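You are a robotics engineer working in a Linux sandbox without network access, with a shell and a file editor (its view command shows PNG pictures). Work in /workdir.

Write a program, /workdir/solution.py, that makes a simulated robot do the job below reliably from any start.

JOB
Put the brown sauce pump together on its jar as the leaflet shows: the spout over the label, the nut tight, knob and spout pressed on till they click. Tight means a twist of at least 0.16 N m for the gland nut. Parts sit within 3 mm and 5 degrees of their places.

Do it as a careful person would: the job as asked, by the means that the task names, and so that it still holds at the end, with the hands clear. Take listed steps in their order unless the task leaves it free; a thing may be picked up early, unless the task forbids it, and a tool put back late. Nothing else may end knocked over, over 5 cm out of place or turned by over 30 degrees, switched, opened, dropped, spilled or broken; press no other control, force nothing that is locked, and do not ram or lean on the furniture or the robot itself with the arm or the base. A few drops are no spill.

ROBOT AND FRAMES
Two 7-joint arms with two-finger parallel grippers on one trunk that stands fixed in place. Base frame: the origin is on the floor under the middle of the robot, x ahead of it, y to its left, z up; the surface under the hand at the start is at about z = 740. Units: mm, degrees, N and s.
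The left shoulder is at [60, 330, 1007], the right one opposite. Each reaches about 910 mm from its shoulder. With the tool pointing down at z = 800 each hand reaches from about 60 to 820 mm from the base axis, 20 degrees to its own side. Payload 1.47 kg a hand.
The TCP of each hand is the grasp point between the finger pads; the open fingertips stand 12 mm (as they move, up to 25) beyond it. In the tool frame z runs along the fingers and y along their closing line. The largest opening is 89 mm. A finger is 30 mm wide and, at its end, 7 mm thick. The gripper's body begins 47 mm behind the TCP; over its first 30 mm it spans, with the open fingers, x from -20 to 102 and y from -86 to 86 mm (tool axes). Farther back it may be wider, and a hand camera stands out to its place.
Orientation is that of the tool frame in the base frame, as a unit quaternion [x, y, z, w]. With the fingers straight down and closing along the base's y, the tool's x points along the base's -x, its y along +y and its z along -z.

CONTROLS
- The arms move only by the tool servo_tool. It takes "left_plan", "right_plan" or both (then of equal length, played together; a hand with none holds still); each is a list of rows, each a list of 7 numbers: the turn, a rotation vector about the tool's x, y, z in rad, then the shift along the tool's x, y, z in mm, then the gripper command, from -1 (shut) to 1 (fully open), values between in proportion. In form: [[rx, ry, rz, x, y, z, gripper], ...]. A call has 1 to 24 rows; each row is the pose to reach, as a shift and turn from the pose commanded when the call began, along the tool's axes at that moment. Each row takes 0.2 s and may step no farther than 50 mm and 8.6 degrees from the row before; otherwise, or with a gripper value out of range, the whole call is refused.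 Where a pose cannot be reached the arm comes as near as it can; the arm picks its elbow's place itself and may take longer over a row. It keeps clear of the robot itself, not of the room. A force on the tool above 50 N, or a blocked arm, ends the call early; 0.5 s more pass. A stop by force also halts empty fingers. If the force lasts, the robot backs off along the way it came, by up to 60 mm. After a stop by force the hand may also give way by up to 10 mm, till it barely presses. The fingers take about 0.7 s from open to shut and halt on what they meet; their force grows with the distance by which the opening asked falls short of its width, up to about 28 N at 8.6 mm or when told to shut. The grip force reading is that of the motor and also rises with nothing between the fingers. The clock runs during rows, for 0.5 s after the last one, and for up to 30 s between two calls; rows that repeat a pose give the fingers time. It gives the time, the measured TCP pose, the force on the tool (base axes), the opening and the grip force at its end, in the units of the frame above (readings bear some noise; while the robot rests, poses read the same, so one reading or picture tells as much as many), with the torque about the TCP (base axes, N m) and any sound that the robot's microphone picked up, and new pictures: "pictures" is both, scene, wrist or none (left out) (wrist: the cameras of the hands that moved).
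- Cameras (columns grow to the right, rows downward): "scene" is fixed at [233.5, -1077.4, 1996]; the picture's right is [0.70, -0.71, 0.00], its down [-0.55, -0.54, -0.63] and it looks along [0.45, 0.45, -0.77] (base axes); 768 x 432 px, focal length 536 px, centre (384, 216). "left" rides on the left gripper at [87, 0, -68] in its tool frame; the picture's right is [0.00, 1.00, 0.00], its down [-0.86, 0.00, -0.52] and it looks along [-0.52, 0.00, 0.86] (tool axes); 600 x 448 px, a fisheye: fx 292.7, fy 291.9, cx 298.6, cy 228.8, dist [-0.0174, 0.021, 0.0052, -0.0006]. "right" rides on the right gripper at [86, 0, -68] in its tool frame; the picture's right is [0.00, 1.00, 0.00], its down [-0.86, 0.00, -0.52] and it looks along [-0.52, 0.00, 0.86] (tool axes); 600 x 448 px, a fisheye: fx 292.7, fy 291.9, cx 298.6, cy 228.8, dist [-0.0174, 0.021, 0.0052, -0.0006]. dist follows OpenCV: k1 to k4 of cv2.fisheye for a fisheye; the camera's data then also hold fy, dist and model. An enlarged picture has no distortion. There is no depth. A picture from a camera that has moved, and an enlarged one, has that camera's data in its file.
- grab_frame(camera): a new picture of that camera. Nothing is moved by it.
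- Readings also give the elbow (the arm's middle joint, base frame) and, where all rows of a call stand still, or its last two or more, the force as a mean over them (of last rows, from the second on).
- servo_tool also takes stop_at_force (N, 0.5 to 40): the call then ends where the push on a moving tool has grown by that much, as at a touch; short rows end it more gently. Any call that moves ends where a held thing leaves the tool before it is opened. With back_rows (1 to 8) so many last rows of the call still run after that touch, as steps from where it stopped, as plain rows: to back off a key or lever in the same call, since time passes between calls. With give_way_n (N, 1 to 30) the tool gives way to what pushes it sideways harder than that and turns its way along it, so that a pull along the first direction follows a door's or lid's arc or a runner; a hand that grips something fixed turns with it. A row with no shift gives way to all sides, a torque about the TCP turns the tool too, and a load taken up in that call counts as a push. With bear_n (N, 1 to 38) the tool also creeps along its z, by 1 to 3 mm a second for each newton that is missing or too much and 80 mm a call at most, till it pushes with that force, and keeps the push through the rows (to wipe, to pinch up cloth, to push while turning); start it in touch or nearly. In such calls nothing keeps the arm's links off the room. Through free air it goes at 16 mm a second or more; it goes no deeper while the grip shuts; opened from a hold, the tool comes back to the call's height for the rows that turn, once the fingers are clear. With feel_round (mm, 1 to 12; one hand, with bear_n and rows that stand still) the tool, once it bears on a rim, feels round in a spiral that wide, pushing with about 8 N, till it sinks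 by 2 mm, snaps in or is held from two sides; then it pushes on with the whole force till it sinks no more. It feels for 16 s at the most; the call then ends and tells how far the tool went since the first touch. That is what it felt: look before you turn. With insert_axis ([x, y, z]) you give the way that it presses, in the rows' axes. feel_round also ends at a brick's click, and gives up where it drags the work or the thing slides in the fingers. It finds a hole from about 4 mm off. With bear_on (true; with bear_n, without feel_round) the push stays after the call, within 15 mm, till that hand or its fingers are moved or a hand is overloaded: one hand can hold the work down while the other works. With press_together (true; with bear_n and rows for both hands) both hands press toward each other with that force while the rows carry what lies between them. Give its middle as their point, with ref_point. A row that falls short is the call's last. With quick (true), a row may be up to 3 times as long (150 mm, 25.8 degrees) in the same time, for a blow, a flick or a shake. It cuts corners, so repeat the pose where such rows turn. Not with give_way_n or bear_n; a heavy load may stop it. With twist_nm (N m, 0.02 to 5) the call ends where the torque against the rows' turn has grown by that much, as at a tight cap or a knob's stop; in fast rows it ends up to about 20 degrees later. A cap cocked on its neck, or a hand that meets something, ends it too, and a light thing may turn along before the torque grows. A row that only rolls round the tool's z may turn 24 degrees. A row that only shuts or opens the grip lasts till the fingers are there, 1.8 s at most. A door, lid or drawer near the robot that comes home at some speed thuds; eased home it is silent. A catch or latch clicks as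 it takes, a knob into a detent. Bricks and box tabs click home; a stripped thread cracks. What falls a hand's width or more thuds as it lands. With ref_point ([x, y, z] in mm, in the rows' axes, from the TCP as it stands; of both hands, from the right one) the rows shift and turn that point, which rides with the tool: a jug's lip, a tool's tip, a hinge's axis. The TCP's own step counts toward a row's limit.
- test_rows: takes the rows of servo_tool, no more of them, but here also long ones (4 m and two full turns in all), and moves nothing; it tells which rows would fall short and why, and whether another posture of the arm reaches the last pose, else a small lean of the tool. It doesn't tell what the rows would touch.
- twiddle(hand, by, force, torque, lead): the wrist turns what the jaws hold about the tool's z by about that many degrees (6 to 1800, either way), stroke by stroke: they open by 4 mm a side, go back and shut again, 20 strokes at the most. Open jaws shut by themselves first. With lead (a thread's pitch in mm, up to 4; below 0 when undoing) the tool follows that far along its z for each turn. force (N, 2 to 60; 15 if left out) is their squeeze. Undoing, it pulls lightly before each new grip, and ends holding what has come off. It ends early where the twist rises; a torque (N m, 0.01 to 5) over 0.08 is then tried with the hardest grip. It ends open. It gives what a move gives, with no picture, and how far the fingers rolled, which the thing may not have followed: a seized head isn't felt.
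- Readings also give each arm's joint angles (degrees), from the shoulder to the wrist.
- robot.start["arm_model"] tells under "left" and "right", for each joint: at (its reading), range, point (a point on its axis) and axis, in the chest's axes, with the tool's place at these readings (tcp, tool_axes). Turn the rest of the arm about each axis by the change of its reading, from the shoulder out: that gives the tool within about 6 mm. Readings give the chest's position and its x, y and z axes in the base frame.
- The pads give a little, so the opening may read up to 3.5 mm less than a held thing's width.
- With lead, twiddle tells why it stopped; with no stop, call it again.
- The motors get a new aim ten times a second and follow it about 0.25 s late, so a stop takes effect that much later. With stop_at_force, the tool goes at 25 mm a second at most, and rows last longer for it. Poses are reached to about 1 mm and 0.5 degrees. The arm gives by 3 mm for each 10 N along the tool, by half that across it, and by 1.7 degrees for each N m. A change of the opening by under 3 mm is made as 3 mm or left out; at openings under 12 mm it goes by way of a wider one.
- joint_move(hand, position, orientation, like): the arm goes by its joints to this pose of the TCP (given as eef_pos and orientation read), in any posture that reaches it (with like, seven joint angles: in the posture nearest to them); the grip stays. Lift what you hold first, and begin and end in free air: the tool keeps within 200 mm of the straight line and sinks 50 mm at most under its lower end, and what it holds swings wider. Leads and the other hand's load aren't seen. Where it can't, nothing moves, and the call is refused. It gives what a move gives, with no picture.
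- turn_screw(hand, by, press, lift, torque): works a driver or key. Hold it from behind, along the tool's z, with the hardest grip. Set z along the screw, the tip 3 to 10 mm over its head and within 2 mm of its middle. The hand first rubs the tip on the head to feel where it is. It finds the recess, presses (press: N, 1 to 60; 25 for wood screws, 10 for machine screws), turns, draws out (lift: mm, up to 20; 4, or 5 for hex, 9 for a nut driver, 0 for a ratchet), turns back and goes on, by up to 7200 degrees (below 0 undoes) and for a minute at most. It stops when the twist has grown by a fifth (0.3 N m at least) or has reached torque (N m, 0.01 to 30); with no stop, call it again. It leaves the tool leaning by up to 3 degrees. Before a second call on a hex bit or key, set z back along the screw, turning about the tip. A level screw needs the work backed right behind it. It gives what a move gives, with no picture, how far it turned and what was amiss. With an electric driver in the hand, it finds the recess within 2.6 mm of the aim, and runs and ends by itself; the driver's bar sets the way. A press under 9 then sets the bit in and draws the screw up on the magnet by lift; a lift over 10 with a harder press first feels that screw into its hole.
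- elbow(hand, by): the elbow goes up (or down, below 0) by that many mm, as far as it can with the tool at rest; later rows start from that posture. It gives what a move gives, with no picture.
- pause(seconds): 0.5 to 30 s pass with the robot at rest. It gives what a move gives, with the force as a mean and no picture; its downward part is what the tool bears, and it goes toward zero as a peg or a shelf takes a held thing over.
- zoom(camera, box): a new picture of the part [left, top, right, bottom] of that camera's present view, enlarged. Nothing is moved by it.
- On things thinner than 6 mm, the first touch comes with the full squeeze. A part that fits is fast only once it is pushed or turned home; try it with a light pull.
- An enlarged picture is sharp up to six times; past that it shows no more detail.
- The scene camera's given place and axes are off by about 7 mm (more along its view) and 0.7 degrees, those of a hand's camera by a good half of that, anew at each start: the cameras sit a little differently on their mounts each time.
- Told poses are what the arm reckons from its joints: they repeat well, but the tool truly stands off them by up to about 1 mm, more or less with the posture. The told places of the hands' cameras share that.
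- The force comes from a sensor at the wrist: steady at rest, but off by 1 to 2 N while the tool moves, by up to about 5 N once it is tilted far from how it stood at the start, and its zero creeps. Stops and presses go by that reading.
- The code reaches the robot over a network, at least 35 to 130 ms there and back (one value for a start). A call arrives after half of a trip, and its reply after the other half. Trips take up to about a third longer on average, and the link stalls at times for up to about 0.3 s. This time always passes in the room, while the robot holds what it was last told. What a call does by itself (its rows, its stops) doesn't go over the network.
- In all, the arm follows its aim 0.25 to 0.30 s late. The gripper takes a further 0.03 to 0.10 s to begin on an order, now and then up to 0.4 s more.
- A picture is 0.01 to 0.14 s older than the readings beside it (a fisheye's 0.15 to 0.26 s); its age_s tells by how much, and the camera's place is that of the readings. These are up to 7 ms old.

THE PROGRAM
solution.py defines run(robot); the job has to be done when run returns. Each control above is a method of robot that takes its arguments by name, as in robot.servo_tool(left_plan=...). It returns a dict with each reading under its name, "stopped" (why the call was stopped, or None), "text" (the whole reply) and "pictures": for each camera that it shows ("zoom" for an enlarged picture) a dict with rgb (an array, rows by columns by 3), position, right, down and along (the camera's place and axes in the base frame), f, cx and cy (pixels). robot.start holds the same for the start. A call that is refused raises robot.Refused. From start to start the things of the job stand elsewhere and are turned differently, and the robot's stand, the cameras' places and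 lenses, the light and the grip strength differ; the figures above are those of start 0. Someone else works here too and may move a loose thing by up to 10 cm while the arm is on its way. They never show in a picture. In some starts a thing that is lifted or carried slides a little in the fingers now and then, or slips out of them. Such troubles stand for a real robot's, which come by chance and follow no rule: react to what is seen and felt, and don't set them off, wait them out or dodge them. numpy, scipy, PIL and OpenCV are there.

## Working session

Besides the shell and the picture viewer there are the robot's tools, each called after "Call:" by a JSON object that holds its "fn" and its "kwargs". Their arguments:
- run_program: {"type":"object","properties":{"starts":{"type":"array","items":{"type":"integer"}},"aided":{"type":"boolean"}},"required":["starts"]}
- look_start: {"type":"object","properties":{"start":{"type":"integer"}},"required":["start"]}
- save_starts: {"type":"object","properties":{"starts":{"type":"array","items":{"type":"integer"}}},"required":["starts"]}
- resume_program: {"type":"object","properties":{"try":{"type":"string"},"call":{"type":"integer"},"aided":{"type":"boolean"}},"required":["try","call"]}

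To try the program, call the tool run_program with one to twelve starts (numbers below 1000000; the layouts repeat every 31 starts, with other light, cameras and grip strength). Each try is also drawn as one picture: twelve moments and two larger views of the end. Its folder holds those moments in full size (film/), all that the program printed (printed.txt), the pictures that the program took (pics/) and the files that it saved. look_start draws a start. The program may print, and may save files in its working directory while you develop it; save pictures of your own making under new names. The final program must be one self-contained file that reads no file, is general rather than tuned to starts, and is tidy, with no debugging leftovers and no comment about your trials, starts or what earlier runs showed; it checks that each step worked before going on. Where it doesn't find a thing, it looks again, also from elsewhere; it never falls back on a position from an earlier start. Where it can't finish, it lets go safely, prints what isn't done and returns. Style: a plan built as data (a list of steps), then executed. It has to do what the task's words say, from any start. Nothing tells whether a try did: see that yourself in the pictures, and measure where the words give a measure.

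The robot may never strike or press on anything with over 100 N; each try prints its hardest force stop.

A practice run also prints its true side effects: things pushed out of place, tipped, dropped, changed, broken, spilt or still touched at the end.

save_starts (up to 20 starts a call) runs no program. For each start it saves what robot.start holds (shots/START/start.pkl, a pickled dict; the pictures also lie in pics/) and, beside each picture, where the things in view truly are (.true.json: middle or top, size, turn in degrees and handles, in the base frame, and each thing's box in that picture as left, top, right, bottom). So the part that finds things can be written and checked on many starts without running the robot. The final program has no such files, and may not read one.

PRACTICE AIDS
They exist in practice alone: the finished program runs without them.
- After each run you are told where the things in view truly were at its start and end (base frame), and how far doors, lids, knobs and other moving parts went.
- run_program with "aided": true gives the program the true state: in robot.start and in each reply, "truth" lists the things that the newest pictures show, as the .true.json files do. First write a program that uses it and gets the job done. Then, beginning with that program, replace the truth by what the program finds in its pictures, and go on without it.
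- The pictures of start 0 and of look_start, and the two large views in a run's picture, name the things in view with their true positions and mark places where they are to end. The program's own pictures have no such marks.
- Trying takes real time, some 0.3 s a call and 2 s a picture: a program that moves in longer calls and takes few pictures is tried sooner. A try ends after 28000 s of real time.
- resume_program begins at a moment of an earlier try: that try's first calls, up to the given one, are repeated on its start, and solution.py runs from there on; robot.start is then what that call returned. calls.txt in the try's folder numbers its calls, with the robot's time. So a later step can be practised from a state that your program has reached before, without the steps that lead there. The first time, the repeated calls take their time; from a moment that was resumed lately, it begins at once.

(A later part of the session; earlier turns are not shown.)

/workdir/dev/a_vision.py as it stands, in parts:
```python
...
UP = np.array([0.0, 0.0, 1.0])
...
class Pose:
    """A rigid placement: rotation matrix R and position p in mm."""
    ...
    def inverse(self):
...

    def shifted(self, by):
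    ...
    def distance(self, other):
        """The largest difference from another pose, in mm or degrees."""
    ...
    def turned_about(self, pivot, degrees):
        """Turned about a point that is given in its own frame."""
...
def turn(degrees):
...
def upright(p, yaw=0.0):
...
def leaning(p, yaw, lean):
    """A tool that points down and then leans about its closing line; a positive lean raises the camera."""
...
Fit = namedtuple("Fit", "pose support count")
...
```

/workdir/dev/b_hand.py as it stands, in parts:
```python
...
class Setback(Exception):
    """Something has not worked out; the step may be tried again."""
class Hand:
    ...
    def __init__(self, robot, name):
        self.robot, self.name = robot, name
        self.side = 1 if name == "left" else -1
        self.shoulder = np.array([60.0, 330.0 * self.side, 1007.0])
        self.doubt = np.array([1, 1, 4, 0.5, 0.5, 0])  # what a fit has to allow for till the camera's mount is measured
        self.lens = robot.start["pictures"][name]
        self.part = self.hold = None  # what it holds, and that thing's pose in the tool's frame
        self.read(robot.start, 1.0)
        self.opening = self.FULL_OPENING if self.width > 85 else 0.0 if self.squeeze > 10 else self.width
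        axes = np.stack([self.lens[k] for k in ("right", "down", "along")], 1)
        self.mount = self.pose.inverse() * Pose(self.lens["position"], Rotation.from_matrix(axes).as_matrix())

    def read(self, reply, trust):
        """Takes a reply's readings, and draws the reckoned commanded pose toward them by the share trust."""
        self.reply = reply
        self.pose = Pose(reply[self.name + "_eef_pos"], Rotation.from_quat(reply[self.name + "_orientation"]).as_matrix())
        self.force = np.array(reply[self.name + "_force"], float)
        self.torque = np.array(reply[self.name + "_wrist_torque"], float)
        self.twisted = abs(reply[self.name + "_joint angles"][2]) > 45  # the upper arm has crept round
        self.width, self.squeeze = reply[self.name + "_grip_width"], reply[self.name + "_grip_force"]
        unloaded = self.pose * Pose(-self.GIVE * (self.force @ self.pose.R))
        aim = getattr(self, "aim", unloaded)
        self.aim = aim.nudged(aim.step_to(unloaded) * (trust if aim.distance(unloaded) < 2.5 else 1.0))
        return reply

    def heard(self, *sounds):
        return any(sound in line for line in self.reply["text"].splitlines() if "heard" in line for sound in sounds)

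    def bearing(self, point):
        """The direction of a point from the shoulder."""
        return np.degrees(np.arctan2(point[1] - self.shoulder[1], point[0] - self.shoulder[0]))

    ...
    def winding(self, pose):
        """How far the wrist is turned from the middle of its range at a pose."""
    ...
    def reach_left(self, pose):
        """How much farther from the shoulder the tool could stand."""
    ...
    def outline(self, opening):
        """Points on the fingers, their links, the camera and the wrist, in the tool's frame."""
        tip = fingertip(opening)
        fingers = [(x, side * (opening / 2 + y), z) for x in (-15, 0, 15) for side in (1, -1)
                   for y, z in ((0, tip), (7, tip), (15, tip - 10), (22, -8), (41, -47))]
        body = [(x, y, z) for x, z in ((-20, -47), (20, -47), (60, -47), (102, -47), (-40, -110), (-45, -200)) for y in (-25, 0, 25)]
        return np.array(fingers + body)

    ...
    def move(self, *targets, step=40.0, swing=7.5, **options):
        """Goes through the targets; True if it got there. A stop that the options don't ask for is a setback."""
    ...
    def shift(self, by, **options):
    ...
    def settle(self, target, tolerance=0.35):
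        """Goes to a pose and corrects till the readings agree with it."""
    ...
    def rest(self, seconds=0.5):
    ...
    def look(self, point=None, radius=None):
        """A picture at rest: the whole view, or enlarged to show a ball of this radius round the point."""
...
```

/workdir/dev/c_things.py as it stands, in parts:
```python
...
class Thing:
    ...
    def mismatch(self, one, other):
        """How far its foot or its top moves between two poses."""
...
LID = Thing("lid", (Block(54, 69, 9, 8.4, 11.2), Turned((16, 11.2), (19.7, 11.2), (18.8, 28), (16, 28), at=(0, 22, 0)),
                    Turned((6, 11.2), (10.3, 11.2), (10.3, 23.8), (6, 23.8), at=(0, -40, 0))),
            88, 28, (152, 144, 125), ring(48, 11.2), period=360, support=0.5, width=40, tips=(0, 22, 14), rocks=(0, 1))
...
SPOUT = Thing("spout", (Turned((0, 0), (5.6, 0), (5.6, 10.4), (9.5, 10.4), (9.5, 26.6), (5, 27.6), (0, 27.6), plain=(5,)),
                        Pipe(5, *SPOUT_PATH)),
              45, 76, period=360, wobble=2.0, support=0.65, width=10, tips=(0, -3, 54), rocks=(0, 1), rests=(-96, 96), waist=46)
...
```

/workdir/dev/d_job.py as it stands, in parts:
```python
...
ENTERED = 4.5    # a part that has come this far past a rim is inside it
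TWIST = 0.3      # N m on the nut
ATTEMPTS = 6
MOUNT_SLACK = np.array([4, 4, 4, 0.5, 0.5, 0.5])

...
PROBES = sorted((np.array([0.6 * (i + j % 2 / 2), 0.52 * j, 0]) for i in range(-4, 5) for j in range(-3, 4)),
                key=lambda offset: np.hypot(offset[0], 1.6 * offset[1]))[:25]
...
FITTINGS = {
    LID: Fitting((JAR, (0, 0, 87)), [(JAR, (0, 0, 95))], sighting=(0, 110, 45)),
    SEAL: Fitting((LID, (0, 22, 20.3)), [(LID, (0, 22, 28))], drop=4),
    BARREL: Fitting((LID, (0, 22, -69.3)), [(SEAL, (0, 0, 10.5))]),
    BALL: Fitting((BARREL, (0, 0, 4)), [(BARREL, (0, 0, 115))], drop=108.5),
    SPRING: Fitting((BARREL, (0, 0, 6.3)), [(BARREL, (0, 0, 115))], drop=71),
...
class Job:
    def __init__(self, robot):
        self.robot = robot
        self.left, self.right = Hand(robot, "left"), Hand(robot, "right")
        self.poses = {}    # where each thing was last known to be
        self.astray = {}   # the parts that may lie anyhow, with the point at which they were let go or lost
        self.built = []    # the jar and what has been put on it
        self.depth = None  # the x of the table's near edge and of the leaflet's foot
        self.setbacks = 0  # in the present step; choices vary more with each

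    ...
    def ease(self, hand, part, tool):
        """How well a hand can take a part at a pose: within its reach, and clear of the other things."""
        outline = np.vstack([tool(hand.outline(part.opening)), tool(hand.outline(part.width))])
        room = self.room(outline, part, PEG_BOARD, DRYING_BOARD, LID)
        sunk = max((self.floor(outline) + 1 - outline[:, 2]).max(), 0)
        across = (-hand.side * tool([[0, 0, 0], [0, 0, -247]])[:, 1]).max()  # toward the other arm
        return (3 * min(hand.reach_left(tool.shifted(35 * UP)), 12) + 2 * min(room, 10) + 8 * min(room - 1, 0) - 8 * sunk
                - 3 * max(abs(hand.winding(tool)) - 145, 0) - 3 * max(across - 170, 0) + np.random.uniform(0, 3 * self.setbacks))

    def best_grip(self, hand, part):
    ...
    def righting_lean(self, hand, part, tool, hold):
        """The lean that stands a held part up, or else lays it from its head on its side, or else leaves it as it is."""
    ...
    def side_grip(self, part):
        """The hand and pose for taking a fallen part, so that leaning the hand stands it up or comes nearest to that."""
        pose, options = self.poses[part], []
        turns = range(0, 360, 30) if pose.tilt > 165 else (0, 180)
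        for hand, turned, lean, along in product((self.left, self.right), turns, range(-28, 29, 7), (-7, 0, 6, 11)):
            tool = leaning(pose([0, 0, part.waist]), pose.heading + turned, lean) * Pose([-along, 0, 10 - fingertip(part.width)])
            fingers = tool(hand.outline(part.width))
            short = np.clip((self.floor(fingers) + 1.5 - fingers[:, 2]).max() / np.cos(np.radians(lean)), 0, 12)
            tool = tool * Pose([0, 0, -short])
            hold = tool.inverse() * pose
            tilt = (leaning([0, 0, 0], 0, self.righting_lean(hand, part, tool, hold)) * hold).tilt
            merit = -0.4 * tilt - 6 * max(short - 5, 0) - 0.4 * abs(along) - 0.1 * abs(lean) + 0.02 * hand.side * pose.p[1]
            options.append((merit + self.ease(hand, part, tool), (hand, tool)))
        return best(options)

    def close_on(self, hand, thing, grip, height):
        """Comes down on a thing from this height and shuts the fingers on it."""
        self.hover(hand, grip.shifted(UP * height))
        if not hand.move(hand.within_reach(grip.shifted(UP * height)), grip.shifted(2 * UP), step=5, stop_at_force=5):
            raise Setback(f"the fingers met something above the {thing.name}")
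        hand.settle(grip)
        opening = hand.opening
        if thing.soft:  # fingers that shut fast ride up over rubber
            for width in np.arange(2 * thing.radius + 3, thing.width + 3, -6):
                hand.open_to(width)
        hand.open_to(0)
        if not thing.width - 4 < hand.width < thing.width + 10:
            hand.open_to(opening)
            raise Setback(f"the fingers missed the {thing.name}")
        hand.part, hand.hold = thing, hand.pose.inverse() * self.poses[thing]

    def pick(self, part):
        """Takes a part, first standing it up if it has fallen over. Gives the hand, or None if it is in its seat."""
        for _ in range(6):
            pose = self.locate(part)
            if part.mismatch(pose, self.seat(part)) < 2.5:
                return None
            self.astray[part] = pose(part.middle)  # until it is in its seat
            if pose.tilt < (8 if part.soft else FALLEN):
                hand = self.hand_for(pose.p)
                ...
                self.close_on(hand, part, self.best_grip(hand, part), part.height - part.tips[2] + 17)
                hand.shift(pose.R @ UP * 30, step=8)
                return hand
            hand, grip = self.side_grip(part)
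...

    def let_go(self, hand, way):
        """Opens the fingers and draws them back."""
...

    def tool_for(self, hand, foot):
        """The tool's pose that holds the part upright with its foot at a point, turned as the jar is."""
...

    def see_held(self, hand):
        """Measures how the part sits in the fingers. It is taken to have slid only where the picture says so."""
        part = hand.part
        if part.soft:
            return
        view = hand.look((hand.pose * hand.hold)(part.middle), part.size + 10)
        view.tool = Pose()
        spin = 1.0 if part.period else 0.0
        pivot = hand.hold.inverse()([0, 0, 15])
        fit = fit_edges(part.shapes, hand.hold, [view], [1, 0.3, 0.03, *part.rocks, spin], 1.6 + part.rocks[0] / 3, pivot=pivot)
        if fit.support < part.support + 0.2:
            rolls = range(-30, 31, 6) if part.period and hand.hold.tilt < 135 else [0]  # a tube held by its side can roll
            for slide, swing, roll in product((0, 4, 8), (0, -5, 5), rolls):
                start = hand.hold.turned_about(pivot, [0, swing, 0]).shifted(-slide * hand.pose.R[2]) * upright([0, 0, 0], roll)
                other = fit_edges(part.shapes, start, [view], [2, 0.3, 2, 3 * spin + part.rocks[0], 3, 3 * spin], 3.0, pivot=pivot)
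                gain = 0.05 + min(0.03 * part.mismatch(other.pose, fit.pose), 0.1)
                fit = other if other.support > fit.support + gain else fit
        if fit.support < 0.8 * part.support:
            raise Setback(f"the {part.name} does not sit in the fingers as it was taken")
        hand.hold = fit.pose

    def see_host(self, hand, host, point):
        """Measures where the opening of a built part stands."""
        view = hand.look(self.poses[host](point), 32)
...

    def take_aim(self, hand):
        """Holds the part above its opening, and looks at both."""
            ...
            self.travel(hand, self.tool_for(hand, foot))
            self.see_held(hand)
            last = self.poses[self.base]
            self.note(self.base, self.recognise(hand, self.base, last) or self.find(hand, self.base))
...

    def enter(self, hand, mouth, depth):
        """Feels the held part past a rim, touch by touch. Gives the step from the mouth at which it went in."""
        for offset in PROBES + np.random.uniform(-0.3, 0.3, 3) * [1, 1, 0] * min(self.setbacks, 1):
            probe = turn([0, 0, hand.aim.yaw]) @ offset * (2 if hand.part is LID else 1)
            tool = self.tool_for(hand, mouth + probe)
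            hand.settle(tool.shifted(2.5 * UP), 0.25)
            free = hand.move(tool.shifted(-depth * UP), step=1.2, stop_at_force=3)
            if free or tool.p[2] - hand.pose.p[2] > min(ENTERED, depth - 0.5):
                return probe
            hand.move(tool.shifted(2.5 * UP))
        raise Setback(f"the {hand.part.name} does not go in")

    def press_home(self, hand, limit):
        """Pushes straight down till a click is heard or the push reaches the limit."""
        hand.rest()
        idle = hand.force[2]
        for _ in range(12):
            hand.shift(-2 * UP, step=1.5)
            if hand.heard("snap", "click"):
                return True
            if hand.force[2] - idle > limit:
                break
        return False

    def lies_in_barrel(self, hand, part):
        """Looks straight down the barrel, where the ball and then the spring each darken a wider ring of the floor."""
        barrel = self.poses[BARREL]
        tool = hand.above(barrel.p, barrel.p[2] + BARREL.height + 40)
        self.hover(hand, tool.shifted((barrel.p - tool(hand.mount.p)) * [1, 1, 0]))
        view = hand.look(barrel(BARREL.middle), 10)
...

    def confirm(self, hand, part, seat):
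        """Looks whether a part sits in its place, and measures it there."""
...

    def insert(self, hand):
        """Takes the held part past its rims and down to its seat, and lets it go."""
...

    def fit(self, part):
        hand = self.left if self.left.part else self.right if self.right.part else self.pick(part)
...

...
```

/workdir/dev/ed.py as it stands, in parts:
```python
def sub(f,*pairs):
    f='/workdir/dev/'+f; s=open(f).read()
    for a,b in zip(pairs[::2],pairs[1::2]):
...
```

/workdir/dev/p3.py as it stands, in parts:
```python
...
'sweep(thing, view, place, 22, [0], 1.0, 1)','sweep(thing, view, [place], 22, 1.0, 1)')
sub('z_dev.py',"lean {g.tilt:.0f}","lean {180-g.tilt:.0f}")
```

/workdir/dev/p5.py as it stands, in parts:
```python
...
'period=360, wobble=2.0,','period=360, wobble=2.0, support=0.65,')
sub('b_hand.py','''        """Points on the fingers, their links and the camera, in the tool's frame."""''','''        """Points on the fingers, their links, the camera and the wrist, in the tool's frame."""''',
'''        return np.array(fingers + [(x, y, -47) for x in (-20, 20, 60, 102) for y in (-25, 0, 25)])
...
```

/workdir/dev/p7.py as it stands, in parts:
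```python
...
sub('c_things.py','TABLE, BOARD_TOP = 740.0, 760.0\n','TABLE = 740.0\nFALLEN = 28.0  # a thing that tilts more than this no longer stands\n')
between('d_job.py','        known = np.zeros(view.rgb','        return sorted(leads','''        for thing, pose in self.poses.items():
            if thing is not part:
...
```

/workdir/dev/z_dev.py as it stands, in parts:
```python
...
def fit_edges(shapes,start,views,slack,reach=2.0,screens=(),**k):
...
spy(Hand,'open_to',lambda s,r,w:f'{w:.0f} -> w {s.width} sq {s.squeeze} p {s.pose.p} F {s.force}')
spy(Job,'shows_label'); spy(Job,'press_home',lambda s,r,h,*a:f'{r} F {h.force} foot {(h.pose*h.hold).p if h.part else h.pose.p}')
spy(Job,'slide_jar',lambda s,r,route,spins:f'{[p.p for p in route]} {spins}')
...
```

View /tmp/m.png

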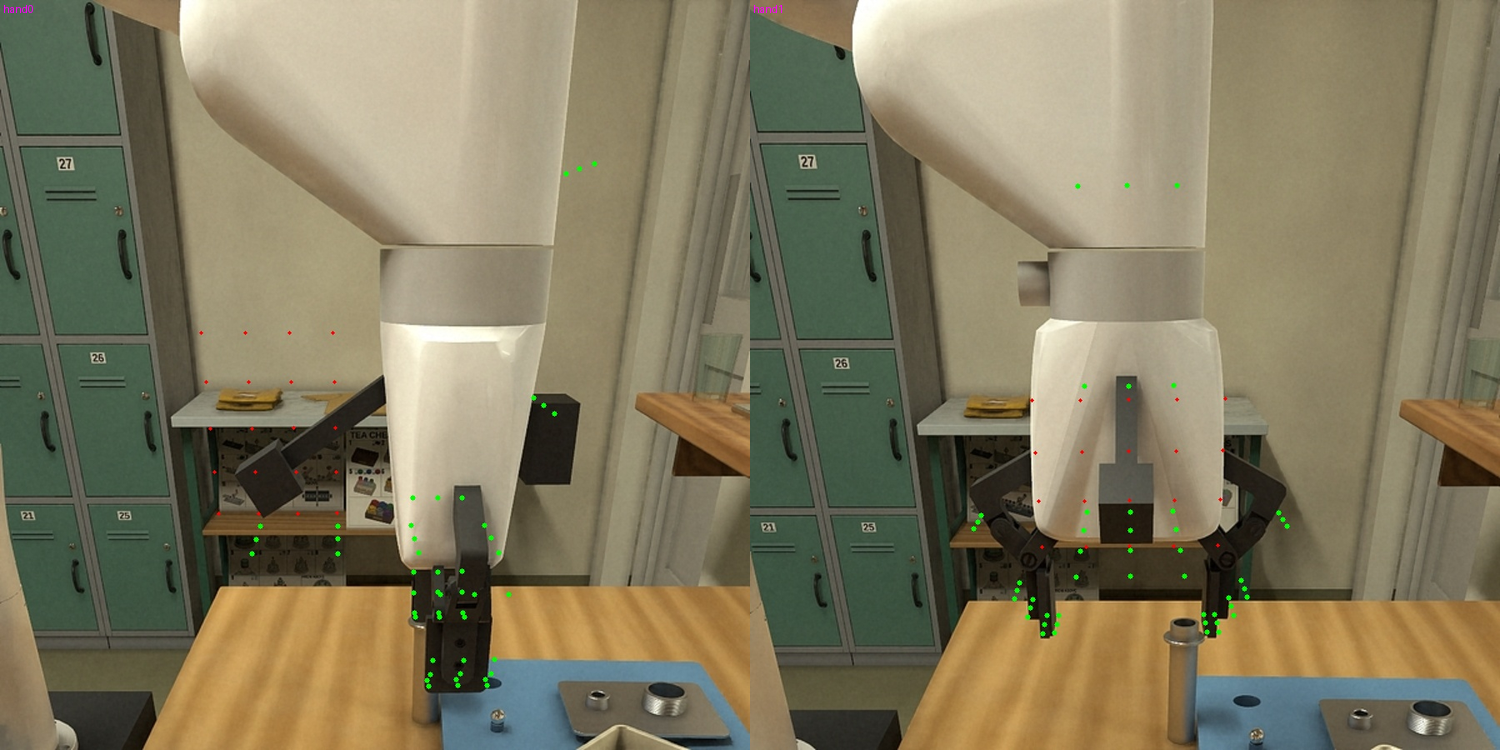

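```bash
cd /workdir/dev; cat ed.py; cat > /tmp/p1.py <<'EOF'
import sys; sys.path.insert(0,'/workdir/dev')
def sub(f,a,b):
    s=open(f).read(); assert s.count(a)==1,(s.count(a),a); open(f,'w').write(s.replace(a,b))
def between(f,a,b,new):
    s=open(f).read(); i=s.index(a); j=s.index(b,i); open(f,'w').write(s[:i]+new+s[j:])
B,D='b_hand.py','d_job.py'
sub(B,"""        body = [(x, y, z) for x, z in ((-20, -47), (20, -47), (60, -47), (102, -47), (-40, -110), (-45, -200)) for y in (-25, 0, 25)]
""","""        body = [(x, y, z) for y in (-25, 0, 25)
                for x, z in ((-20, -47), (20, -47), (60, -47), (102, -50), (110, -80), (-52, -78), (-52, -112), (-45, -200))]
""")
sub(B,"""        self.read(robot.start, 1.0)
""","""        self.clicked = False          # whether a click has been heard since it took that thing
        self.read(robot.start, 1.0)
""")
sub(B,"""        self.reply = reply
""","""        self.reply = reply
        self.clicked |= any("snap" in line or "click" in line for line in reply["text"].splitlines() if "heard" in line)
""")
between(B,"    def heard(self","    def bearing","")
sub(D,"ATTEMPTS = 6\n","PRESS = 30.0     # N; the most that a push fit gets\nATTEMPTS = 10\n")
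sub(D,"""        self.setbacks = 0  # in""","""        self.balked = []   # the grips that the hand was stopped on its way to
        self.to_click = {part for part, fitting in FITTINGS.items() if fitting.click}
        self.setbacks = 0  # in""")
sub(D,"""        return (3 * min(hand.reach_left(tool.shifted(35 * UP)), 12) + 2 * min(room, 10) + 8 * min(room - 1, 0) - 8 * sunk
                - 3 * max(abs(hand.winding(tool)) - 145, 0) - 3 * max(across - 170, 0) + np.random.uniform(0, 3 * self.setbacks))
""","""        tried = sum(np.exp(-tool.distance(grip) / 20) for grip in self.balked)
        return (3 * min(hand.reach_left(tool.shifted(35 * UP)), 12) + 2 * min(room, 10) + 8 * min(room - 1, 0) - 8 * sunk
                - 3 * max(abs(hand.winding(tool)) - 145, 0) - 3 * max(across - 170, 0) - 50 * tried
                + np.random.uniform(0, 2 * self.setbacks))
""")
sub(D,"""            tilt = (leaning([0, 0, 0], 0, self.righting_lean(hand, part, tool, hold)) * hold).tilt
            merit = -0.4 * tilt - 6 * max(short - 5, 0) - 0.4 * abs(along) - 0.1 * abs(lean) + 0.02 * hand.side * pose.p[1]
            options.append((merit + self.ease(hand, part, tool), (hand, tool)))
""","""            righted = leaning([0, 0, 0], 0, self.righting_lean(hand, part, tool, hold))
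            fall = (righted * hold)(part.points)[:, 2].min() - righted(hand.outline(part.width))[:, 2].min()
            merit = -0.4 * (righted * hold).tilt - 0.8 * max(fall, 0) - 6 * max(short - 5, 0) - 0.4 * abs(along) - 0.1 * abs(lean)
            options.append((merit + 0.02 * hand.side * pose.p[1] + self.ease(hand, part, tool), (hand, tool)))
""")
sub(D,"""            raise Setback(f"the fingers met something above the {thing.name}")
""","""            self.balked.append(grip)
            raise Setback(f"the hand met something above the {thing.name}")
""")
sub(D,"""        hand.part, hand.hold = thing, hand.pose.inverse() * self.poses[thing]
""","""        hand.part, hand.hold, hand.clicked = thing, hand.pose.inverse() * self.poses[thing], False
""")
sub(D,"""Gives the hand, or None if it is in its seat.\"\"\"""","""Gives the hand, or None if the part is home.\"\"\"""")
sub(D,"""            if part.mismatch(pose, self.seat(part)) < 2.5:
                return None
""","""            if self.seated(part, pose) and part not in self.to_click:
                return None
""")
sub(D,"""                hand.shift(pose.R @ UP * 30, step=8)
""","""                if not self.seated(part, pose):
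                    hand.shift(pose.R @ UP * 30, step=8)
""")
sub(D,"""    def tool_for(self, hand, foot):""","""    def seated(self, part, pose):
        \"\"\"Whether a part at this pose is in its seat, or needs no more than a push.\"\"\"
        return part.mismatch(pose, self.seat(part)) < (6 if FITTINGS[part].click else 2.5)

    def tool_for(self, hand, foot):""")
between(D,"    def see_held(self, hand):","    def see_host",'''    def see_held(self, hand):
        """How the part sits in the fingers. It is taken to have slid only where the picture says so."""
        part, last = hand.part, hand.hold
        if part.soft:
            return Fit(last, part.support, 0)
        view = hand.look((hand.pose * last)(part.middle), part.size + 10)
        view.tool = Pose()
        spin, pivot = 1.0 if part.period else 0.0, last.inverse()([0, 0, 15])
        rolls = (0, -7, 7) if part is LID else range(-30, 31, 6) if part is SPOUT and last.tilt < 135 else [0]
        fit = fit_edges(part.shapes, last, [view], [1, 0.3, 0.03, *part.rocks, spin], 1.6 + part.rocks[0] / 3, pivot=pivot)
        for _ in range(2):
            before = fit
            for slide, swing, roll in product((0, 4, 8), (0, -5, 5), rolls) if fit.support < part.support + 0.2 else ():
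                start = last.turned_about(pivot, [0, swing, 0]).shifted(-slide * hand.pose.R[2]) * upright([0, 0, 0], roll)
                other = fit_edges(part.shapes, start, [view], [2, 0.3, 2, 3 * spin + part.rocks[0], 3, 3 * spin], 3.0, pivot=pivot)
                gain = 0.05 + min(0.03 * part.mismatch(other.pose, fit.pose), 0.1)
                fit = other if other.support > fit.support + gain else fit
            if fit is before:
                break
            last = fit.pose
        return fit

''')
sub(D,"""            self.see_held(hand)
            last =""","""            held = self.see_held(hand)
            if held.support < 0.8 * hand.part.support:
                raise Setback(f"the {hand.part.name} does not sit in the fingers as it was taken")
            hand.hold, last = held.pose,""")
between(D,"    def enter(self, hand, mouth, depth):","    def lies_in_barrel",'''    def enter(self, hand, mouth, depth):
        """Feels the held part past a rim, touch by touch. Gives the step from the mouth at which it went in."""
        offsets = PROBES + np.random.uniform(-0.3, 0.3, 3) * [1, 1, 0] * min(self.setbacks, 1)
        misses = 0
        for _ in offsets:
            probe = turn([0, 0, hand.aim.yaw]) @ offsets[misses] * (2 if hand.part is LID else 1)
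            tool = self.tool_for(hand, mouth + probe)
            hand.settle(tool.shifted(2.5 * UP), 0.25)
            free = hand.move(tool.shifted(-depth * UP), step=1.2, stop_at_force=3)
            if free or tool.p[2] - hand.pose.p[2] > min(ENTERED, depth - 0.5):
                return probe
            hand.move(tool.shifted(2.5 * UP))
            held = self.see_held(hand)
            slid = held.support > hand.part.support + 0.15 and held.pose.distance(hand.hold) > 1.5
            hand.hold, misses = (held.pose, 0) if slid else (hand.hold, misses + 1)
        raise Setback(f"the {hand.part.name} does not go in")

    def press_home(self, hand):
        """Pushes down, yielding sideways, till a click is heard or the push reaches its limit."""
        hand.rest()
        idle = hand.force
        for _ in range(12):
            if hand.clicked or hand.force[2] - idle[2] > PRESS:
                break
            hand.shift(hand.GIVE * (hand.force - idle) * [1, 1, 0] - 2 * UP, step=1.5)
        if hand.clicked:
            self.to_click.remove(hand.part)

''')
between(D,"    def insert(self, hand):","    def fit(self",'''    def thread(self, hand):
        """Takes the held part past its rims. Gives the point at which its foot went in."""
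        part, fitting = hand.part, FITTINGS[hand.part]
        self.take_aim(hand)
        for number, (host, point) in enumerate(fitting.gates):
            mouth = self.poses[host](point)
            if not number:
                hand.move(self.tool_for(hand, mouth + 25 * UP))
            if not hand.move(self.tool_for(hand, mouth + 7 * UP), step=4, stop_at_force=4):
                raise Setback(f"the {part.name} has met something on its way")
            foot = mouth + self.enter(hand, mouth, min(mouth[2] - self.seat(part).p[2] - fitting.drop, 7.0))
        return foot

    def insert(self, hand):
        """Takes the held part down to its seat, and lets it go."""
        part, pose = hand.part, hand.pose * hand.hold
        foot = pose.p if self.seated(part, pose) else self.thread(hand)
        seat = self.seat(part)
        hand.move(self.tool_for(hand, [*foot[:2], seat.p[2] + (FITTINGS[part].drop or -1.5)]), step=3, stop_at_force=4)
        if part in self.to_click:
            self.press_home(hand)
        self.let_go(hand, 40)
        self.astray[part] = seat(part.middle)
        if part in self.to_click:
            raise Setback(f"the {part.name} has not clicked")
        self.confirm(hand, part, seat)

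''')
sub('z_dev.py',"""lambda s,r,h,*a:f'{r} F {h.force} foot""","""lambda s,r,h,*a:f'{h.clicked} F {h.force} foot""")
EOF
python3 /tmp/p1.py; grep -n "hand.hold, last" -A3 d_job.py; grep -n "heard\|see_held" *.py | grep -v "^q\|^sm\|^z_dev" | head
```

```text
def sub(f,*pairs):
    f='/workdir/dev/'+f; s=open(f).read()
    for a,b in zip(pairs[::2],pairs[1::2]):
        assert s.count(a)==1,(s.count(a),a); s=s.replace(a,b)
    open(f,'w').write(s)
def between(f,a,b,new):
    f='/workdir/dev/'+f; s=open(f).read(); assert s.count(a)==1,(s.count(a),a)
    i=s.index(a); j=s.index(b,i); open(f,'w').write(s[:i]+new+s[j:])
631:            hand.hold, last = held.pose, self.poses[self.base]
632-            self.note(self.base, self.recognise(hand, self.base, last) or self.find(hand, self.base))
633-            if apart(last.p, self.poses[self.base].p) < 8:
634-                break
b_hand.py:25:        self.clicked = False          # whether a click has been heard since it took that thing
b_hand.py:34:        self.clicked |= any("snap" in line or "click" in line for line in reply["text"].splitlines() if "heard" in line)
d_job.py:592:    def see_held(self, hand):
d_job.py:628:            held = self.see_held(hand)
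d_job.py:651:            held = self.see_held(hand)
d_job.py:657:        """Pushes down, yielding sideways, till a click is heard or the push reaches its limit."""
p5.py:390:    def see_held(self, hand):
t7.py:6:for f,z in (('v026_plunger_see_host',98.7),('v032_plunger_see_host',98.7),('v038_plunger_see_host',98.7),('v022_plunger_confirm',98.7),('v019_plunger_see_held',98.7),('v018_plunger_recognise',98.7),('v015_spring_see_held',0),('v015_spring_see_held',60),('v014_spring_recognise',30)):
```

```bash
cd /workdir; python3 dev/mk.py keep=0; cp -r dev dev_bak5
```

```text
(no output)
```

Call:
{"fn": "run_program", "kwargs": {"starts": [80,43,96,98,99,100,101,102,103,104,105,106], "aided": true}}

```text
start 80: the program ran to its end; ended at 860 s after 538 calls; force stops 0; side effects: none; picture: runs/046_start80/film.png
truly, at the start (base frame, mm): brown sauce jar middle [627.0, 107.0, 787.0], turned -127.0 degrees; sauce pump lid middle [655.0, 330.0, 774.0], turned -90.0 degrees; barrel seal middle [474.0, -70.0, 765.0], turned -88.0 degrees; pump barrel middle [379.0, 320.0, 797.0], turned 43.0 degrees; valve ball middle [520.0, 300.0, 774.0], turned -90.0 degrees; pump spring middle [579.0, -191.0, 790.0], turned -88.0 degrees; pump plunger middle [669.0, -187.0, 795.0], turned -88.0 degrees; rod guide middle [477.0, -140.0, 768.0], turned -88.0 degrees; gland nut middle [550.0, -87.0, 780.0], turned -88.0 degrees; plunger knob middle [485.0, -208.0, 774.0], turned -88.0 degrees; pump spout middle [638.0, -78.0, 784.0], turned -88.0 degrees; blue drying board middle [610.0, 350.0, 754.0], turned -90.0 degrees; blue peg board middle [577.0, -136.0, 761.0], turned -88.0 degrees
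truly, at the end (base frame, mm): brown sauce jar middle [374.0, 66.0, 787.0], turned -90.0 degrees; sauce pump lid middle [373.0, 67.0, 841.0], turned -90.0 degrees; pump plunger middle [395.0, 68.0, 873.0], turned -82.0 degrees; rod guide middle [396.0, 68.0, 874.0], turned -69.0 degrees; gland nut middle [395.0, 67.0, 867.0], turned -91.0 degrees; plunger knob middle [395.0, 68.0, 925.0], turned -88.0 degrees; pump spout middle [302.0, 66.0, 878.0], turned -90.0 degrees; blue drying board middle [610.0, 350.0, 754.0], turned -90.0 degrees; blue peg board middle [577.0, -136.0, 761.0], turned -88.0 degrees
set the nut on the neck: the gland nut has slipped out of the fingers
The pump is put together.

start 43: the program ran to its end; ended at 770 s after 467 calls; force stops 0; side effects: none; picture: runs/046_start43/film.png
truly, at the start (base frame, mm): brown sauce jar middle [647.0, 128.0, 787.0], turned 58.0 degrees; sauce pump lid middle [705.0, 380.0, 774.0], turned -90.0 degrees; barrel seal middle [517.0, -41.0, 765.0], turned -92.0 degrees; pump barrel middle [503.0, 364.0, 797.0], turned -16.0 degrees; valve ball middle [570.0, 350.0, 774.0], turned -90.0 degrees; pump spring middle [612.0, -170.0, 790.0], turned -92.0 degrees; pump plunger middle [702.0, -174.0, 795.0], turned -92.0 degrees; rod guide middle [514.0, -111.0, 768.0], turned -92.0 degrees; gland nut middle [591.0, -64.0, 780.0], turned -92.0 degrees; plunger knob middle [517.0, -180.0, 774.0], turned -92.0 degrees; pump spout middle [680.0, -63.0, 784.0], turned -92.0 degrees; blue peg board middle [614.0, -115.0, 761.0], turned -92.0 degrees; blue drying board middle [660.0, 400.0, 754.0], turned -90.0 degrees
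truly, at the end (base frame, mm): brown sauce jar middle [374.0, 45.0, 787.0], turned -90.0 degrees; sauce pump lid middle [374.0, 45.0, 841.0], turned -90.0 degrees; barrel seal middle [396.0, 45.0, 852.0], turned 50.0 degrees; pump barrel middle [396.0, 46.0, 815.0], turned -26.0 degrees; valve ball middle [396.0, 46.0, 770.0], turned 41.0 degrees; pump spring middle [396.0, 46.0, 794.0], turned -92.0 degrees; pump plunger middle [396.0, 46.0, 873.0], turned -96.0 degrees; rod guide middle [396.0, 46.0, 874.0], turned -96.0 degrees; gland nut middle [396.0, 45.0, 867.0], turned -88.0 degrees; plunger knob middle [396.0, 46.0, 925.0], turned -92.0 degrees; pump spout middle [303.0, 45.0, 878.0], turned -90.0 degrees; blue drying board middle [660.0, 400.0, 754.0], turned -90.0 degrees
The pump is put together.

start 96: the program ran to its end; ended at 744 s after 489 calls; force stops 0; side effects: none; picture: runs/046_start96/film.png
truly, at the start (base frame, mm): brown sauce jar middle [671.0, 82.0, 787.0], turned -102.0 degrees; sauce pump lid middle [705.0, 330.0, 774.0], turned -90.0 degrees; barrel seal middle [516.0, -92.0, 765.0], turned -93.0 degrees; pump barrel middle [467.0, 352.0, 797.0], turned -116.0 degrees; valve ball middle [570.0, 300.0, 774.0], turned -90.0 degrees; pump spring middle [610.0, -221.0, 790.0], turned -93.0 degrees; pump plunger middle [700.0, -225.0, 795.0], turned -93.0 degrees; rod guide middle [513.0, -162.0, 768.0], turned -93.0 degrees; gland nut middle [590.0, -115.0, 780.0], turned -93.0 degrees; plunger knob middle [515.0, -230.0, 774.0], turned -93.0 degrees; pump spout middle [679.0, -114.0, 784.0], turned -93.0 degrees; blue peg board middle [613.0, -166.0, 761.0], turned -93.0 degrees
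truly, at the end (base frame, mm): brown sauce jar middle [393.0, 36.0, 787.0], turned -91.0 degrees; sauce pump lid middle [393.0, 38.0, 841.0], turned -91.0 degrees; barrel seal middle [415.0, 38.0, 852.0], turned -94.0 degrees; pump barrel middle [415.0, 37.0, 815.0], turned -124.0 degrees; valve ball middle [415.0, 37.0, 770.0], turned -71.0 degrees; pump spring middle [415.0, 37.0, 794.0], turned -87.0 degrees; pump plunger middle [415.0, 37.0, 873.0], turned -93.0 degrees; rod guide middle [415.0, 38.0, 874.0], turned -73.0 degrees; gland nut middle [415.0, 37.0, 867.0], turned -88.0 degrees; plunger knob middle [415.0, 37.0, 925.0], turned -100.0 degrees; pump spout middle [322.0, 38.0, 878.0], turned -91.0 degrees; blue drying board middle [660.0, 350.0, 754.0], turned -90.0 degrees; blue peg board middle [613.0, -166.0, 761.0], turned -93.0 degrees
The pump is put together.

start 98: the program ran to its end; ended at 806 s after 496 calls; force stops 0; side effects: none; picture: runs/046_start98/film.png
truly, at the start (base frame, mm): brown sauce jar middle [649.0, -72.0, 787.0], turned 88.0 degrees; sauce pump lid middle [717.0, 170.0, 774.0], turned -71.0 degrees; barrel seal middle [564.0, -215.0, 765.0], turned -84.0 degrees; pump barrel middle [502.0, 249.0, 797.0], turned -52.0 degrees; valve ball middle [598.0, 99.0, 774.0], turned -71.0 degrees; pump spring middle [677.0, -328.0, 790.0], turned -84.0 degrees; pump plunger middle [766.0, -319.0, 795.0], turned -84.0 degrees; rod guide middle [572.0, -284.0, 768.0], turned -84.0 degrees; gland nut middle [641.0, -227.0, 780.0], turned -84.0 degrees; plunger knob middle [584.0, -352.0, 774.0], turned -84.0 degrees; pump spout middle [728.0, -212.0, 784.0], turned -84.0 degrees; blue peg board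 middle [671.0, -274.0, 761.0], turned -84.0 degrees
truly, at the end (base frame, mm): brown sauce jar middle [394.0, 35.0, 787.0], turned -90.0 degrees; sauce pump lid middle [393.0, 34.0, 841.0], turned -89.0 degrees; barrel seal middle [415.0, 35.0, 852.0], turned -88.0 degrees; pump barrel middle [415.0, 35.0, 815.0], turned -52.0 degrees; valve ball middle [415.0, 35.0, 770.0], turned -81.0 degrees; pump spring middle [415.0, 35.0, 794.0], turned -84.0 degrees; pump plunger middle [415.0, 35.0, 873.0], turned -80.0 degrees; rod guide middle [415.0, 35.0, 874.0], turned -86.0 degrees; gland nut middle [415.0, 34.0, 867.0], turned -78.0 degrees; plunger knob middle [415.0, 35.0, 925.0], turned -77.0 degrees; pump spout middle [322.0, 33.0, 878.0], turned -89.0 degrees; blue peg board middle [670.0, -274.0, 761.0], turned -84.0 degrees
The pump is put together.

start 99: the program ran to its end; ended at 779 s after 494 calls; force stops 0; side effects: none; picture: runs/046_start99/film.png
truly, at the start (base frame, mm): brown sauce jar middle [554.0, 128.0, 787.0], turned 5.0 degrees; sauce pump lid middle [622.0, 316.0, 774.0], turned -97.0 degrees; barrel seal middle [486.0, -43.0, 765.0], turned -90.0 degrees; pump barrel middle [382.0, 401.0, 797.0], turned 178.0 degrees; valve ball middle [484.0, 302.0, 774.0], turned -97.0 degrees; pump spring middle [586.0, -168.0, 790.0], turned -90.0 degrees; pump plunger middle [676.0, -169.0, 795.0], turned -90.0 degrees; rod guide middle [486.0, -113.0, 768.0], turned -90.0 degrees; gland nut middle [561.0, -63.0, 780.0], turned -90.0 degrees; plunger knob middle [491.0, -181.0, 774.0], turned -90.0 degrees; pump spout middle [650.0, -59.0, 784.0], turned -90.0 degrees; blue drying board middle [579.0, 341.0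, 754.0], turned -97.0 degrees; blue peg board middle [586.0, -113.0, 761.0], turned -90.0 degrees
truly, at the end (base frame, mm): brown sauce jar middle [384.0, 86.0, 787.0], turned -89.0 degrees; sauce pump lid middle [385.0, 86.0, 841.0], turned -88.0 degrees; barrel seal middle [407.0, 88.0, 852.0], turned -88.0 degrees; pump barrel middle [407.0, 88.0, 815.0], turned 161.0 degrees; valve ball middle [407.0, 88.0, 770.0], turned -84.0 degrees; pump spring middle [406.0, 88.0, 794.0], turned -86.0 degrees; pump plunger middle [407.0, 88.0, 873.0], turned -89.0 degrees; rod guide middle [407.0, 88.0, 874.0], turned -87.0 degrees; gland nut middle [407.0, 87.0, 867.0], turned -87.0 degrees; plunger knob middle [407.0, 88.0, 925.0], turned -91.0 degrees; pump spout middle [313.0, 84.0, 878.0], turned -88.0 degrees; blue drying board middle [579.0, 341.0, 754.0], turned -97.0 degrees
The pump is put together.

start 100: the program ran to its end; ended at 3530 s after 3118 calls; force stops 0; side effects: none; picture: runs/046_start100/film.png
truly, at the start (base frame, mm): brown sauce jar middle [678.0, 175.0, 787.0], turned 158.0 degrees; sauce pump lid middle [705.0, 380.0, 774.0], turned -90.0 degrees; barrel seal middle [528.0, -26.0, 765.0], turned -91.0 degrees; pump barrel middle [534.0, 564.0, 797.0], turned 41.0 degrees; valve ball middle [570.0, 350.0, 774.0], turned -90.0 degrees; pump spring middle [626.0, -153.0, 790.0], turned -91.0 degrees; pump plunger middle [716.0, -155.0, 795.0], turned -91.0 degrees; rod guide middle [527.0, -96.0, 768.0], turned -91.0 degrees; gland nut middle [603.0, -48.0, 780.0], turned -91.0 degrees; plunger knob middle [531.0, -164.0, 774.0], turned -91.0 degrees; pump spout middle [691.0, -44.0, 784.0], turned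 -91.0 degrees; blue peg board middle [627.0, -98.0, 761.0], turned -91.0 degrees
truly, at the end (base frame, mm): brown sauce jar middle [376.0, 35.0, 787.0], turned -91.0 degrees; sauce pump lid middle [376.0, 36.0, 841.0], turned -91.0 degrees; barrel seal middle [398.0, 35.0, 852.0], turned -1.0 degrees; pump barrel middle [398.0, 35.0, 815.0], turned 10.0 degrees; pump plunger middle [398.0, 35.0, 873.0], turned -94.0 degrees; gland nut middle [371.0, -160.0, 760.0], turned -20.0 degrees; plunger knob middle [541.0, -157.0, 774.0], turned -93.0 degrees; pump spout middle [706.0, -43.0, 784.0], turned -93.0 degrees; blue drying board middle [660.0, 400.0, 754.0], turned -90.0 degrees
put the seal in the neck: the fingers missed the seal
put the seal in the neck: the seal does not sit in its place
put the seal in the neck: the fingers missed the seal
put the seal in the neck: the fingers missed the seal
set the nut on the neck: the gland nut does not go in
set the nut on the neck: the gland nut does not go in
set the nut on the neck: the gland nut does not go in
set the nut on the neck: the gland nut does not go in
set the nut on the neck: the gland nut does not go in
set the nut on the neck: the gland nut does not go in
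set the nut on the neck: the gland nut does not go in
set the nut on the neck: the gland nut does not go in
set the nut on the neck: the gland nut does not go in
set the nut on the neck: the gland nut does not go in
Not done: set the nut on the neck; tighten the nut; press the knob on; press the spout in; take the hands away

start 101: the program ran to its end; ended at 783 s after 514 calls; force stops 0; side effects: none; picture: runs/046_start101/film.png
truly, at the start (base frame, mm): brown sauce jar middle [590.0, 61.0, 787.0], turned -50.0 degrees; sauce pump lid middle [655.0, 330.0, 774.0], turned -90.0 degrees; barrel seal middle [458.0, -134.0, 765.0], turned -78.0 degrees; pump barrel middle [397.0, 284.0, 797.0], turned -147.0 degrees; valve ball middle [520.0, 300.0, 774.0], turned -90.0 degrees; pump spring middle [581.0, -236.0, 790.0], turned -78.0 degrees; pump plunger middle [669.0, -218.0, 795.0], turned -78.0 degrees; rod guide middle [472.0, -202.0, 768.0], turned -78.0 degrees; gland nut middle [535.0, -138.0, 780.0], turned -78.0 degrees; plunger knob middle [490.0, -268.0, 774.0], turned -78.0 degrees; pump spout middle [621.0, -116.0, 784.0], turned -78.0 degrees; blue peg board middle [570.0, -182.0, 761.0], turned -78.0 degrees; blue drying board middle [610.0, 350.0, 754.0], turned -90.0 degrees
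truly, at the end (base frame, mm): brown sauce jar middle [395.0, 36.0, 787.0], turned -90.0 degrees; sauce pump lid middle [397.0, 36.0, 841.0], turned -90.0 degrees; barrel seal middle [419.0, 37.0, 852.0], turned -80.0 degrees; pump barrel middle [419.0, 38.0, 815.0], turned -146.0 degrees; valve ball middle [419.0, 38.0, 770.0], turned -90.0 degrees; pump spring middle [419.0, 37.0, 794.0], turned -104.0 degrees; pump plunger middle [418.0, 37.0, 873.0], turned -68.0 degrees; rod guide middle [419.0, 37.0, 874.0], turned -81.0 degrees; gland nut middle [419.0, 36.0, 867.0], turned 46.0 degrees; plunger knob middle [418.0, 37.0, 925.0], turned -80.0 degrees; pump spout middle [325.0, 36.0, 878.0], turned -89.0 degrees; blue drying board middle [610.0, 350.0, 754.0], turned -90.0 degrees; blue peg board middle [570.0, -182.0, 761.0], turned -78.0 degrees
The pump is put together.

start 102: the program ran to its end; ended at 840 s after 549 calls; force stops 0; side effects: none; picture: runs/046_start102/film.png
truly, at the start (base frame, mm): brown sauce jar middle [714.0, 0.0, 787.0], turned -177.0 degrees; sauce pump lid middle [755.0, 230.0, 774.0], turned -90.0 degrees; barrel seal middle [567.0, -189.0, 765.0], turned -91.0 degrees; pump barrel middle [551.0, 347.0, 797.0], turned -118.0 degrees; valve ball middle [620.0, 200.0, 774.0], turned -90.0 degrees; pump spring middle [665.0, -316.0, 790.0], turned -91.0 degrees; pump plunger middle [755.0, -317.0, 795.0], turned -91.0 degrees; rod guide middle [566.0, -259.0, 768.0], turned -91.0 degrees; gland nut middle [642.0, -210.0, 780.0], turned -91.0 degrees; plunger knob middle [570.0, -327.0, 774.0], turned -91.0 degrees; pump spout middle [731.0, -207.0, 784.0], turned -91.0 degrees; blue drying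 board middle [710.0, 250.0, 754.0], turned -90.0 degrees
truly, at the end (base frame, mm): brown sauce jar middle [395.0, 35.0, 787.0], turned -92.0 degrees; sauce pump lid middle [396.0, 35.0, 841.0], turned -91.0 degrees; barrel seal middle [418.0, 35.0, 852.0], turned -94.0 degrees; pump barrel middle [419.0, 36.0, 815.0], turned -125.0 degrees; valve ball middle [419.0, 36.0, 770.0], turned 26.0 degrees; pump spring middle [418.0, 36.0, 794.0], turned -95.0 degrees; pump plunger middle [418.0, 36.0, 873.0], turned -89.0 degrees; rod guide middle [419.0, 36.0, 874.0], turned -90.0 degrees; gland nut middle [418.0, 35.0, 867.0], turned -88.0 degrees; plunger knob middle [418.0, 36.0, 925.0], turned -86.0 degrees; pump spout middle [324.0, 36.0, 878.0], turned -91.0 degrees; blue peg board middle [666.0, -261.0, 761.0], turned -91.0 degrees
The pump is put together.

start 103: the program ran to its end; ended at 884 s after 574 calls; force stops 0; side effects: none; picture: runs/046_start103/film.png
truly, at the start (base frame, mm): brown sauce jar middle [710.0, 105.0, 787.0], turned 32.0 degrees; sauce pump lid middle [755.0, 330.0, 774.0], turned -90.0 degrees; barrel seal middle [597.0, -64.0, 765.0], turned -103.0 degrees; pump barrel middle [435.0, 282.0, 797.0], turned 167.0 degrees; valve ball middle [620.0, 300.0, 774.0], turned -90.0 degrees; pump spring middle [667.0, -208.0, 790.0], turned -103.0 degrees; pump plunger middle [754.0, -229.0, 795.0], turned -103.0 degrees; rod guide middle [581.0, -132.0, 768.0], turned -103.0 degrees; gland nut middle [666.0, -100.0, 780.0], turned -103.0 degrees; plunger knob middle [571.0, -200.0, 774.0], turned -103.0 degrees; pump spout middle [753.0, -115.0, 784.0], turned -103.0 degrees; blue peg board middle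 [679.0, -155.0, 761.0], turned -103.0 degrees
truly, at the end (base frame, mm): brown sauce jar middle [393.0, 36.0, 787.0], turned -90.0 degrees; sauce pump lid middle [394.0, 36.0, 841.0], turned -90.0 degrees; pump spring middle [416.0, 37.0, 794.0], turned -105.0 degrees; pump plunger middle [416.0, 37.0, 873.0], turned -103.0 degrees; rod guide middle [416.0, 37.0, 874.0], turned -104.0 degrees; gland nut middle [416.0, 36.0, 867.0], turned -98.0 degrees; plunger knob middle [416.0, 37.0, 925.0], turned -102.0 degrees; pump spout middle [323.0, 36.0, 878.0], turned -90.0 degrees; blue drying board middle [710.0, 350.0, 754.0], turned -90.0 degrees
stand the jar ready: the fingers missed the jar
put the spring in the barrel: the spring has slipped out of the fingers
The pump is put together.

start 104: the program ran to its end; ended at 730 s after 451 calls; force stops 0; side effects: none; picture: runs/046_start104/film.png
truly, at the start (base frame, mm): brown sauce jar middle [645.0, 53.0, 787.0], turned -1.0 degrees; sauce pump lid middle [651.0, 274.0, 774.0], turned -90.0 degrees; barrel seal middle [475.0, -132.0, 765.0], turned -84.0 degrees; pump barrel middle [394.0, 366.0, 797.0], turned 112.0 degrees; valve ball middle [516.0, 245.0, 774.0], turned -90.0 degrees; pump spring middle [587.0, -246.0, 790.0], turned -84.0 degrees; pump plunger middle [677.0, -237.0, 795.0], turned -84.0 degrees; rod guide middle [482.0, -202.0, 768.0], turned -84.0 degrees; gland nut middle [552.0, -144.0, 780.0], turned -84.0 degrees; plunger knob middle [494.0, -269.0, 774.0], turned -84.0 degrees; pump spout middle [639.0, -130.0, 784.0], turned -84.0 degrees; blue peg board middle [582.0, -191.0, 761.0], turned -84.0 degrees; blue drying board middle [607.0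, 294.0, 754.0], turned -90.0 degrees
truly, at the end (base frame, mm): brown sauce jar middle [394.0, 36.0, 787.0], turned -90.0 degrees; sauce pump lid middle [395.0, 37.0, 841.0], turned -90.0 degrees; barrel seal middle [417.0, 38.0, 852.0], turned -86.0 degrees; pump barrel middle [417.0, 38.0, 815.0], turned 101.0 degrees; valve ball middle [417.0, 38.0, 770.0], turned -24.0 degrees; pump spring middle [417.0, 38.0, 794.0], turned -101.0 degrees; pump plunger middle [417.0, 38.0, 873.0], turned -82.0 degrees; rod guide middle [417.0, 38.0, 874.0], turned -86.0 degrees; gland nut middle [417.0, 37.0, 867.0], turned -80.0 degrees; plunger knob middle [417.0, 38.0, 925.0], turned -84.0 degrees; pump spout middle [323.0, 36.0, 878.0], turned -90.0 degrees; blue drying board middle [607.0, 295.0, 754.0], turned -90.0 degrees; blue peg board middle [582.0, -191.0, 761.0], turned -84.0 degrees
The pump is put together.

start 105: the program ran to its end; ended at 874 s after 538 calls; force stops 0; side effects: none; picture: runs/046_start105/film.png
truly, at the start (base frame, mm): brown sauce jar middle [647.0, 128.0, 787.0], turned 58.0 degrees; sauce pump lid middle [705.0, 380.0, 774.0], turned -90.0 degrees; barrel seal middle [517.0, -41.0, 765.0], turned -92.0 degrees; pump barrel middle [503.0, 364.0, 797.0], turned -16.0 degrees; valve ball middle [570.0, 350.0, 774.0], turned -90.0 degrees; pump spring middle [612.0, -170.0, 790.0], turned -92.0 degrees; pump plunger middle [702.0, -174.0, 795.0], turned -92.0 degrees; rod guide middle [514.0, -111.0, 768.0], turned -92.0 degrees; gland nut middle [591.0, -64.0, 780.0], turned -92.0 degrees; plunger knob middle [517.0, -180.0, 774.0], turned -92.0 degrees; pump spout middle [680.0, -63.0, 784.0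], turned -92.0 degrees; blue peg board middle [614.0, -115.0, 761.0], turned -92.0 degrees
truly, at the end (base frame, mm): brown sauce jar middle [375.0, 36.0, 787.0], turned -90.0 degrees; sauce pump lid middle [375.0, 35.0, 841.0], turned -89.0 degrees; valve ball middle [397.0, 36.0, 770.0], turned -165.0 degrees; pump plunger middle [397.0, 36.0, 873.0], turned -93.0 degrees; rod guide middle [397.0, 36.0, 874.0], turned -90.0 degrees; gland nut middle [397.0, 35.0, 867.0], turned -93.0 degrees; plunger knob middle [397.0, 36.0, 925.0], turned -92.0 degrees; pump spout middle [303.0, 34.0, 878.0], turned -90.0 degrees; blue drying board middle [660.0, 400.0, 754.0], turned -90.0 degrees
put the seal in the neck: the seal has slipped out of the fingers
hang the barrel in the seal: the barrel does not sit in its place
The pump is put together.

start 106: the program ran to its end; ended at 2157 s after 1198 calls; force stops 0; side effects: none; picture: runs/046_start106/film.png
truly, at the start (base frame, mm): brown sauce jar middle [588.0, 58.0, 787.0], turned -77.0 degrees; sauce pump lid middle [652.0, 337.0, 774.0], turned -90.0 degrees; barrel seal middle [483.0, -132.0, 765.0], turned -82.0 degrees; pump barrel middle [450.0, 416.0, 797.0], turned -85.0 degrees; valve ball middle [517.0, 307.0, 774.0], turned -90.0 degrees; pump spring middle [599.0, -243.0, 790.0], turned -82.0 degrees; pump plunger middle [689.0, -231.0, 795.0], turned -82.0 degrees; rod guide middle [493.0, -202.0, 768.0], turned -82.0 degrees; gland nut middle [560.0, -142.0, 780.0], turned -82.0 degrees; plunger knob middle [507.0, -268.0, 774.0], turned -82.0 degrees; pump spout middle [648.0, -125.0, 784.0], turned -82.0 degrees; blue peg board middle [592.0, -188.0, 761.0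], turned -82.0 degrees
truly, at the end (base frame, mm): brown sauce jar middle [395.0, 36.0, 787.0], turned -90.0 degrees; sauce pump lid middle [396.0, 38.0, 841.0], turned -90.0 degrees; pump plunger middle [418.0, 38.0, 873.0], turned -81.0 degrees; rod guide middle [418.0, 38.0, 874.0], turned -82.0 degrees; gland nut middle [418.0, 38.0, 867.0], turned -78.0 degrees; plunger knob middle [418.0, 38.0, 925.0], turned -82.0 degrees; pump spout middle [325.0, 37.0, 878.0], turned -90.0 degrees; blue drying board middle [607.0, 357.0, 754.0], turned -90.0 degrees; blue peg board middle [592.0, -188.0, 761.0], turned -82.0 degrees
press the spout in: the spout has slipped out of the fingers
press the spout in: the spout does not go in
press the spout in: the spout has slipped out of the fingers
The pump is put together.
```

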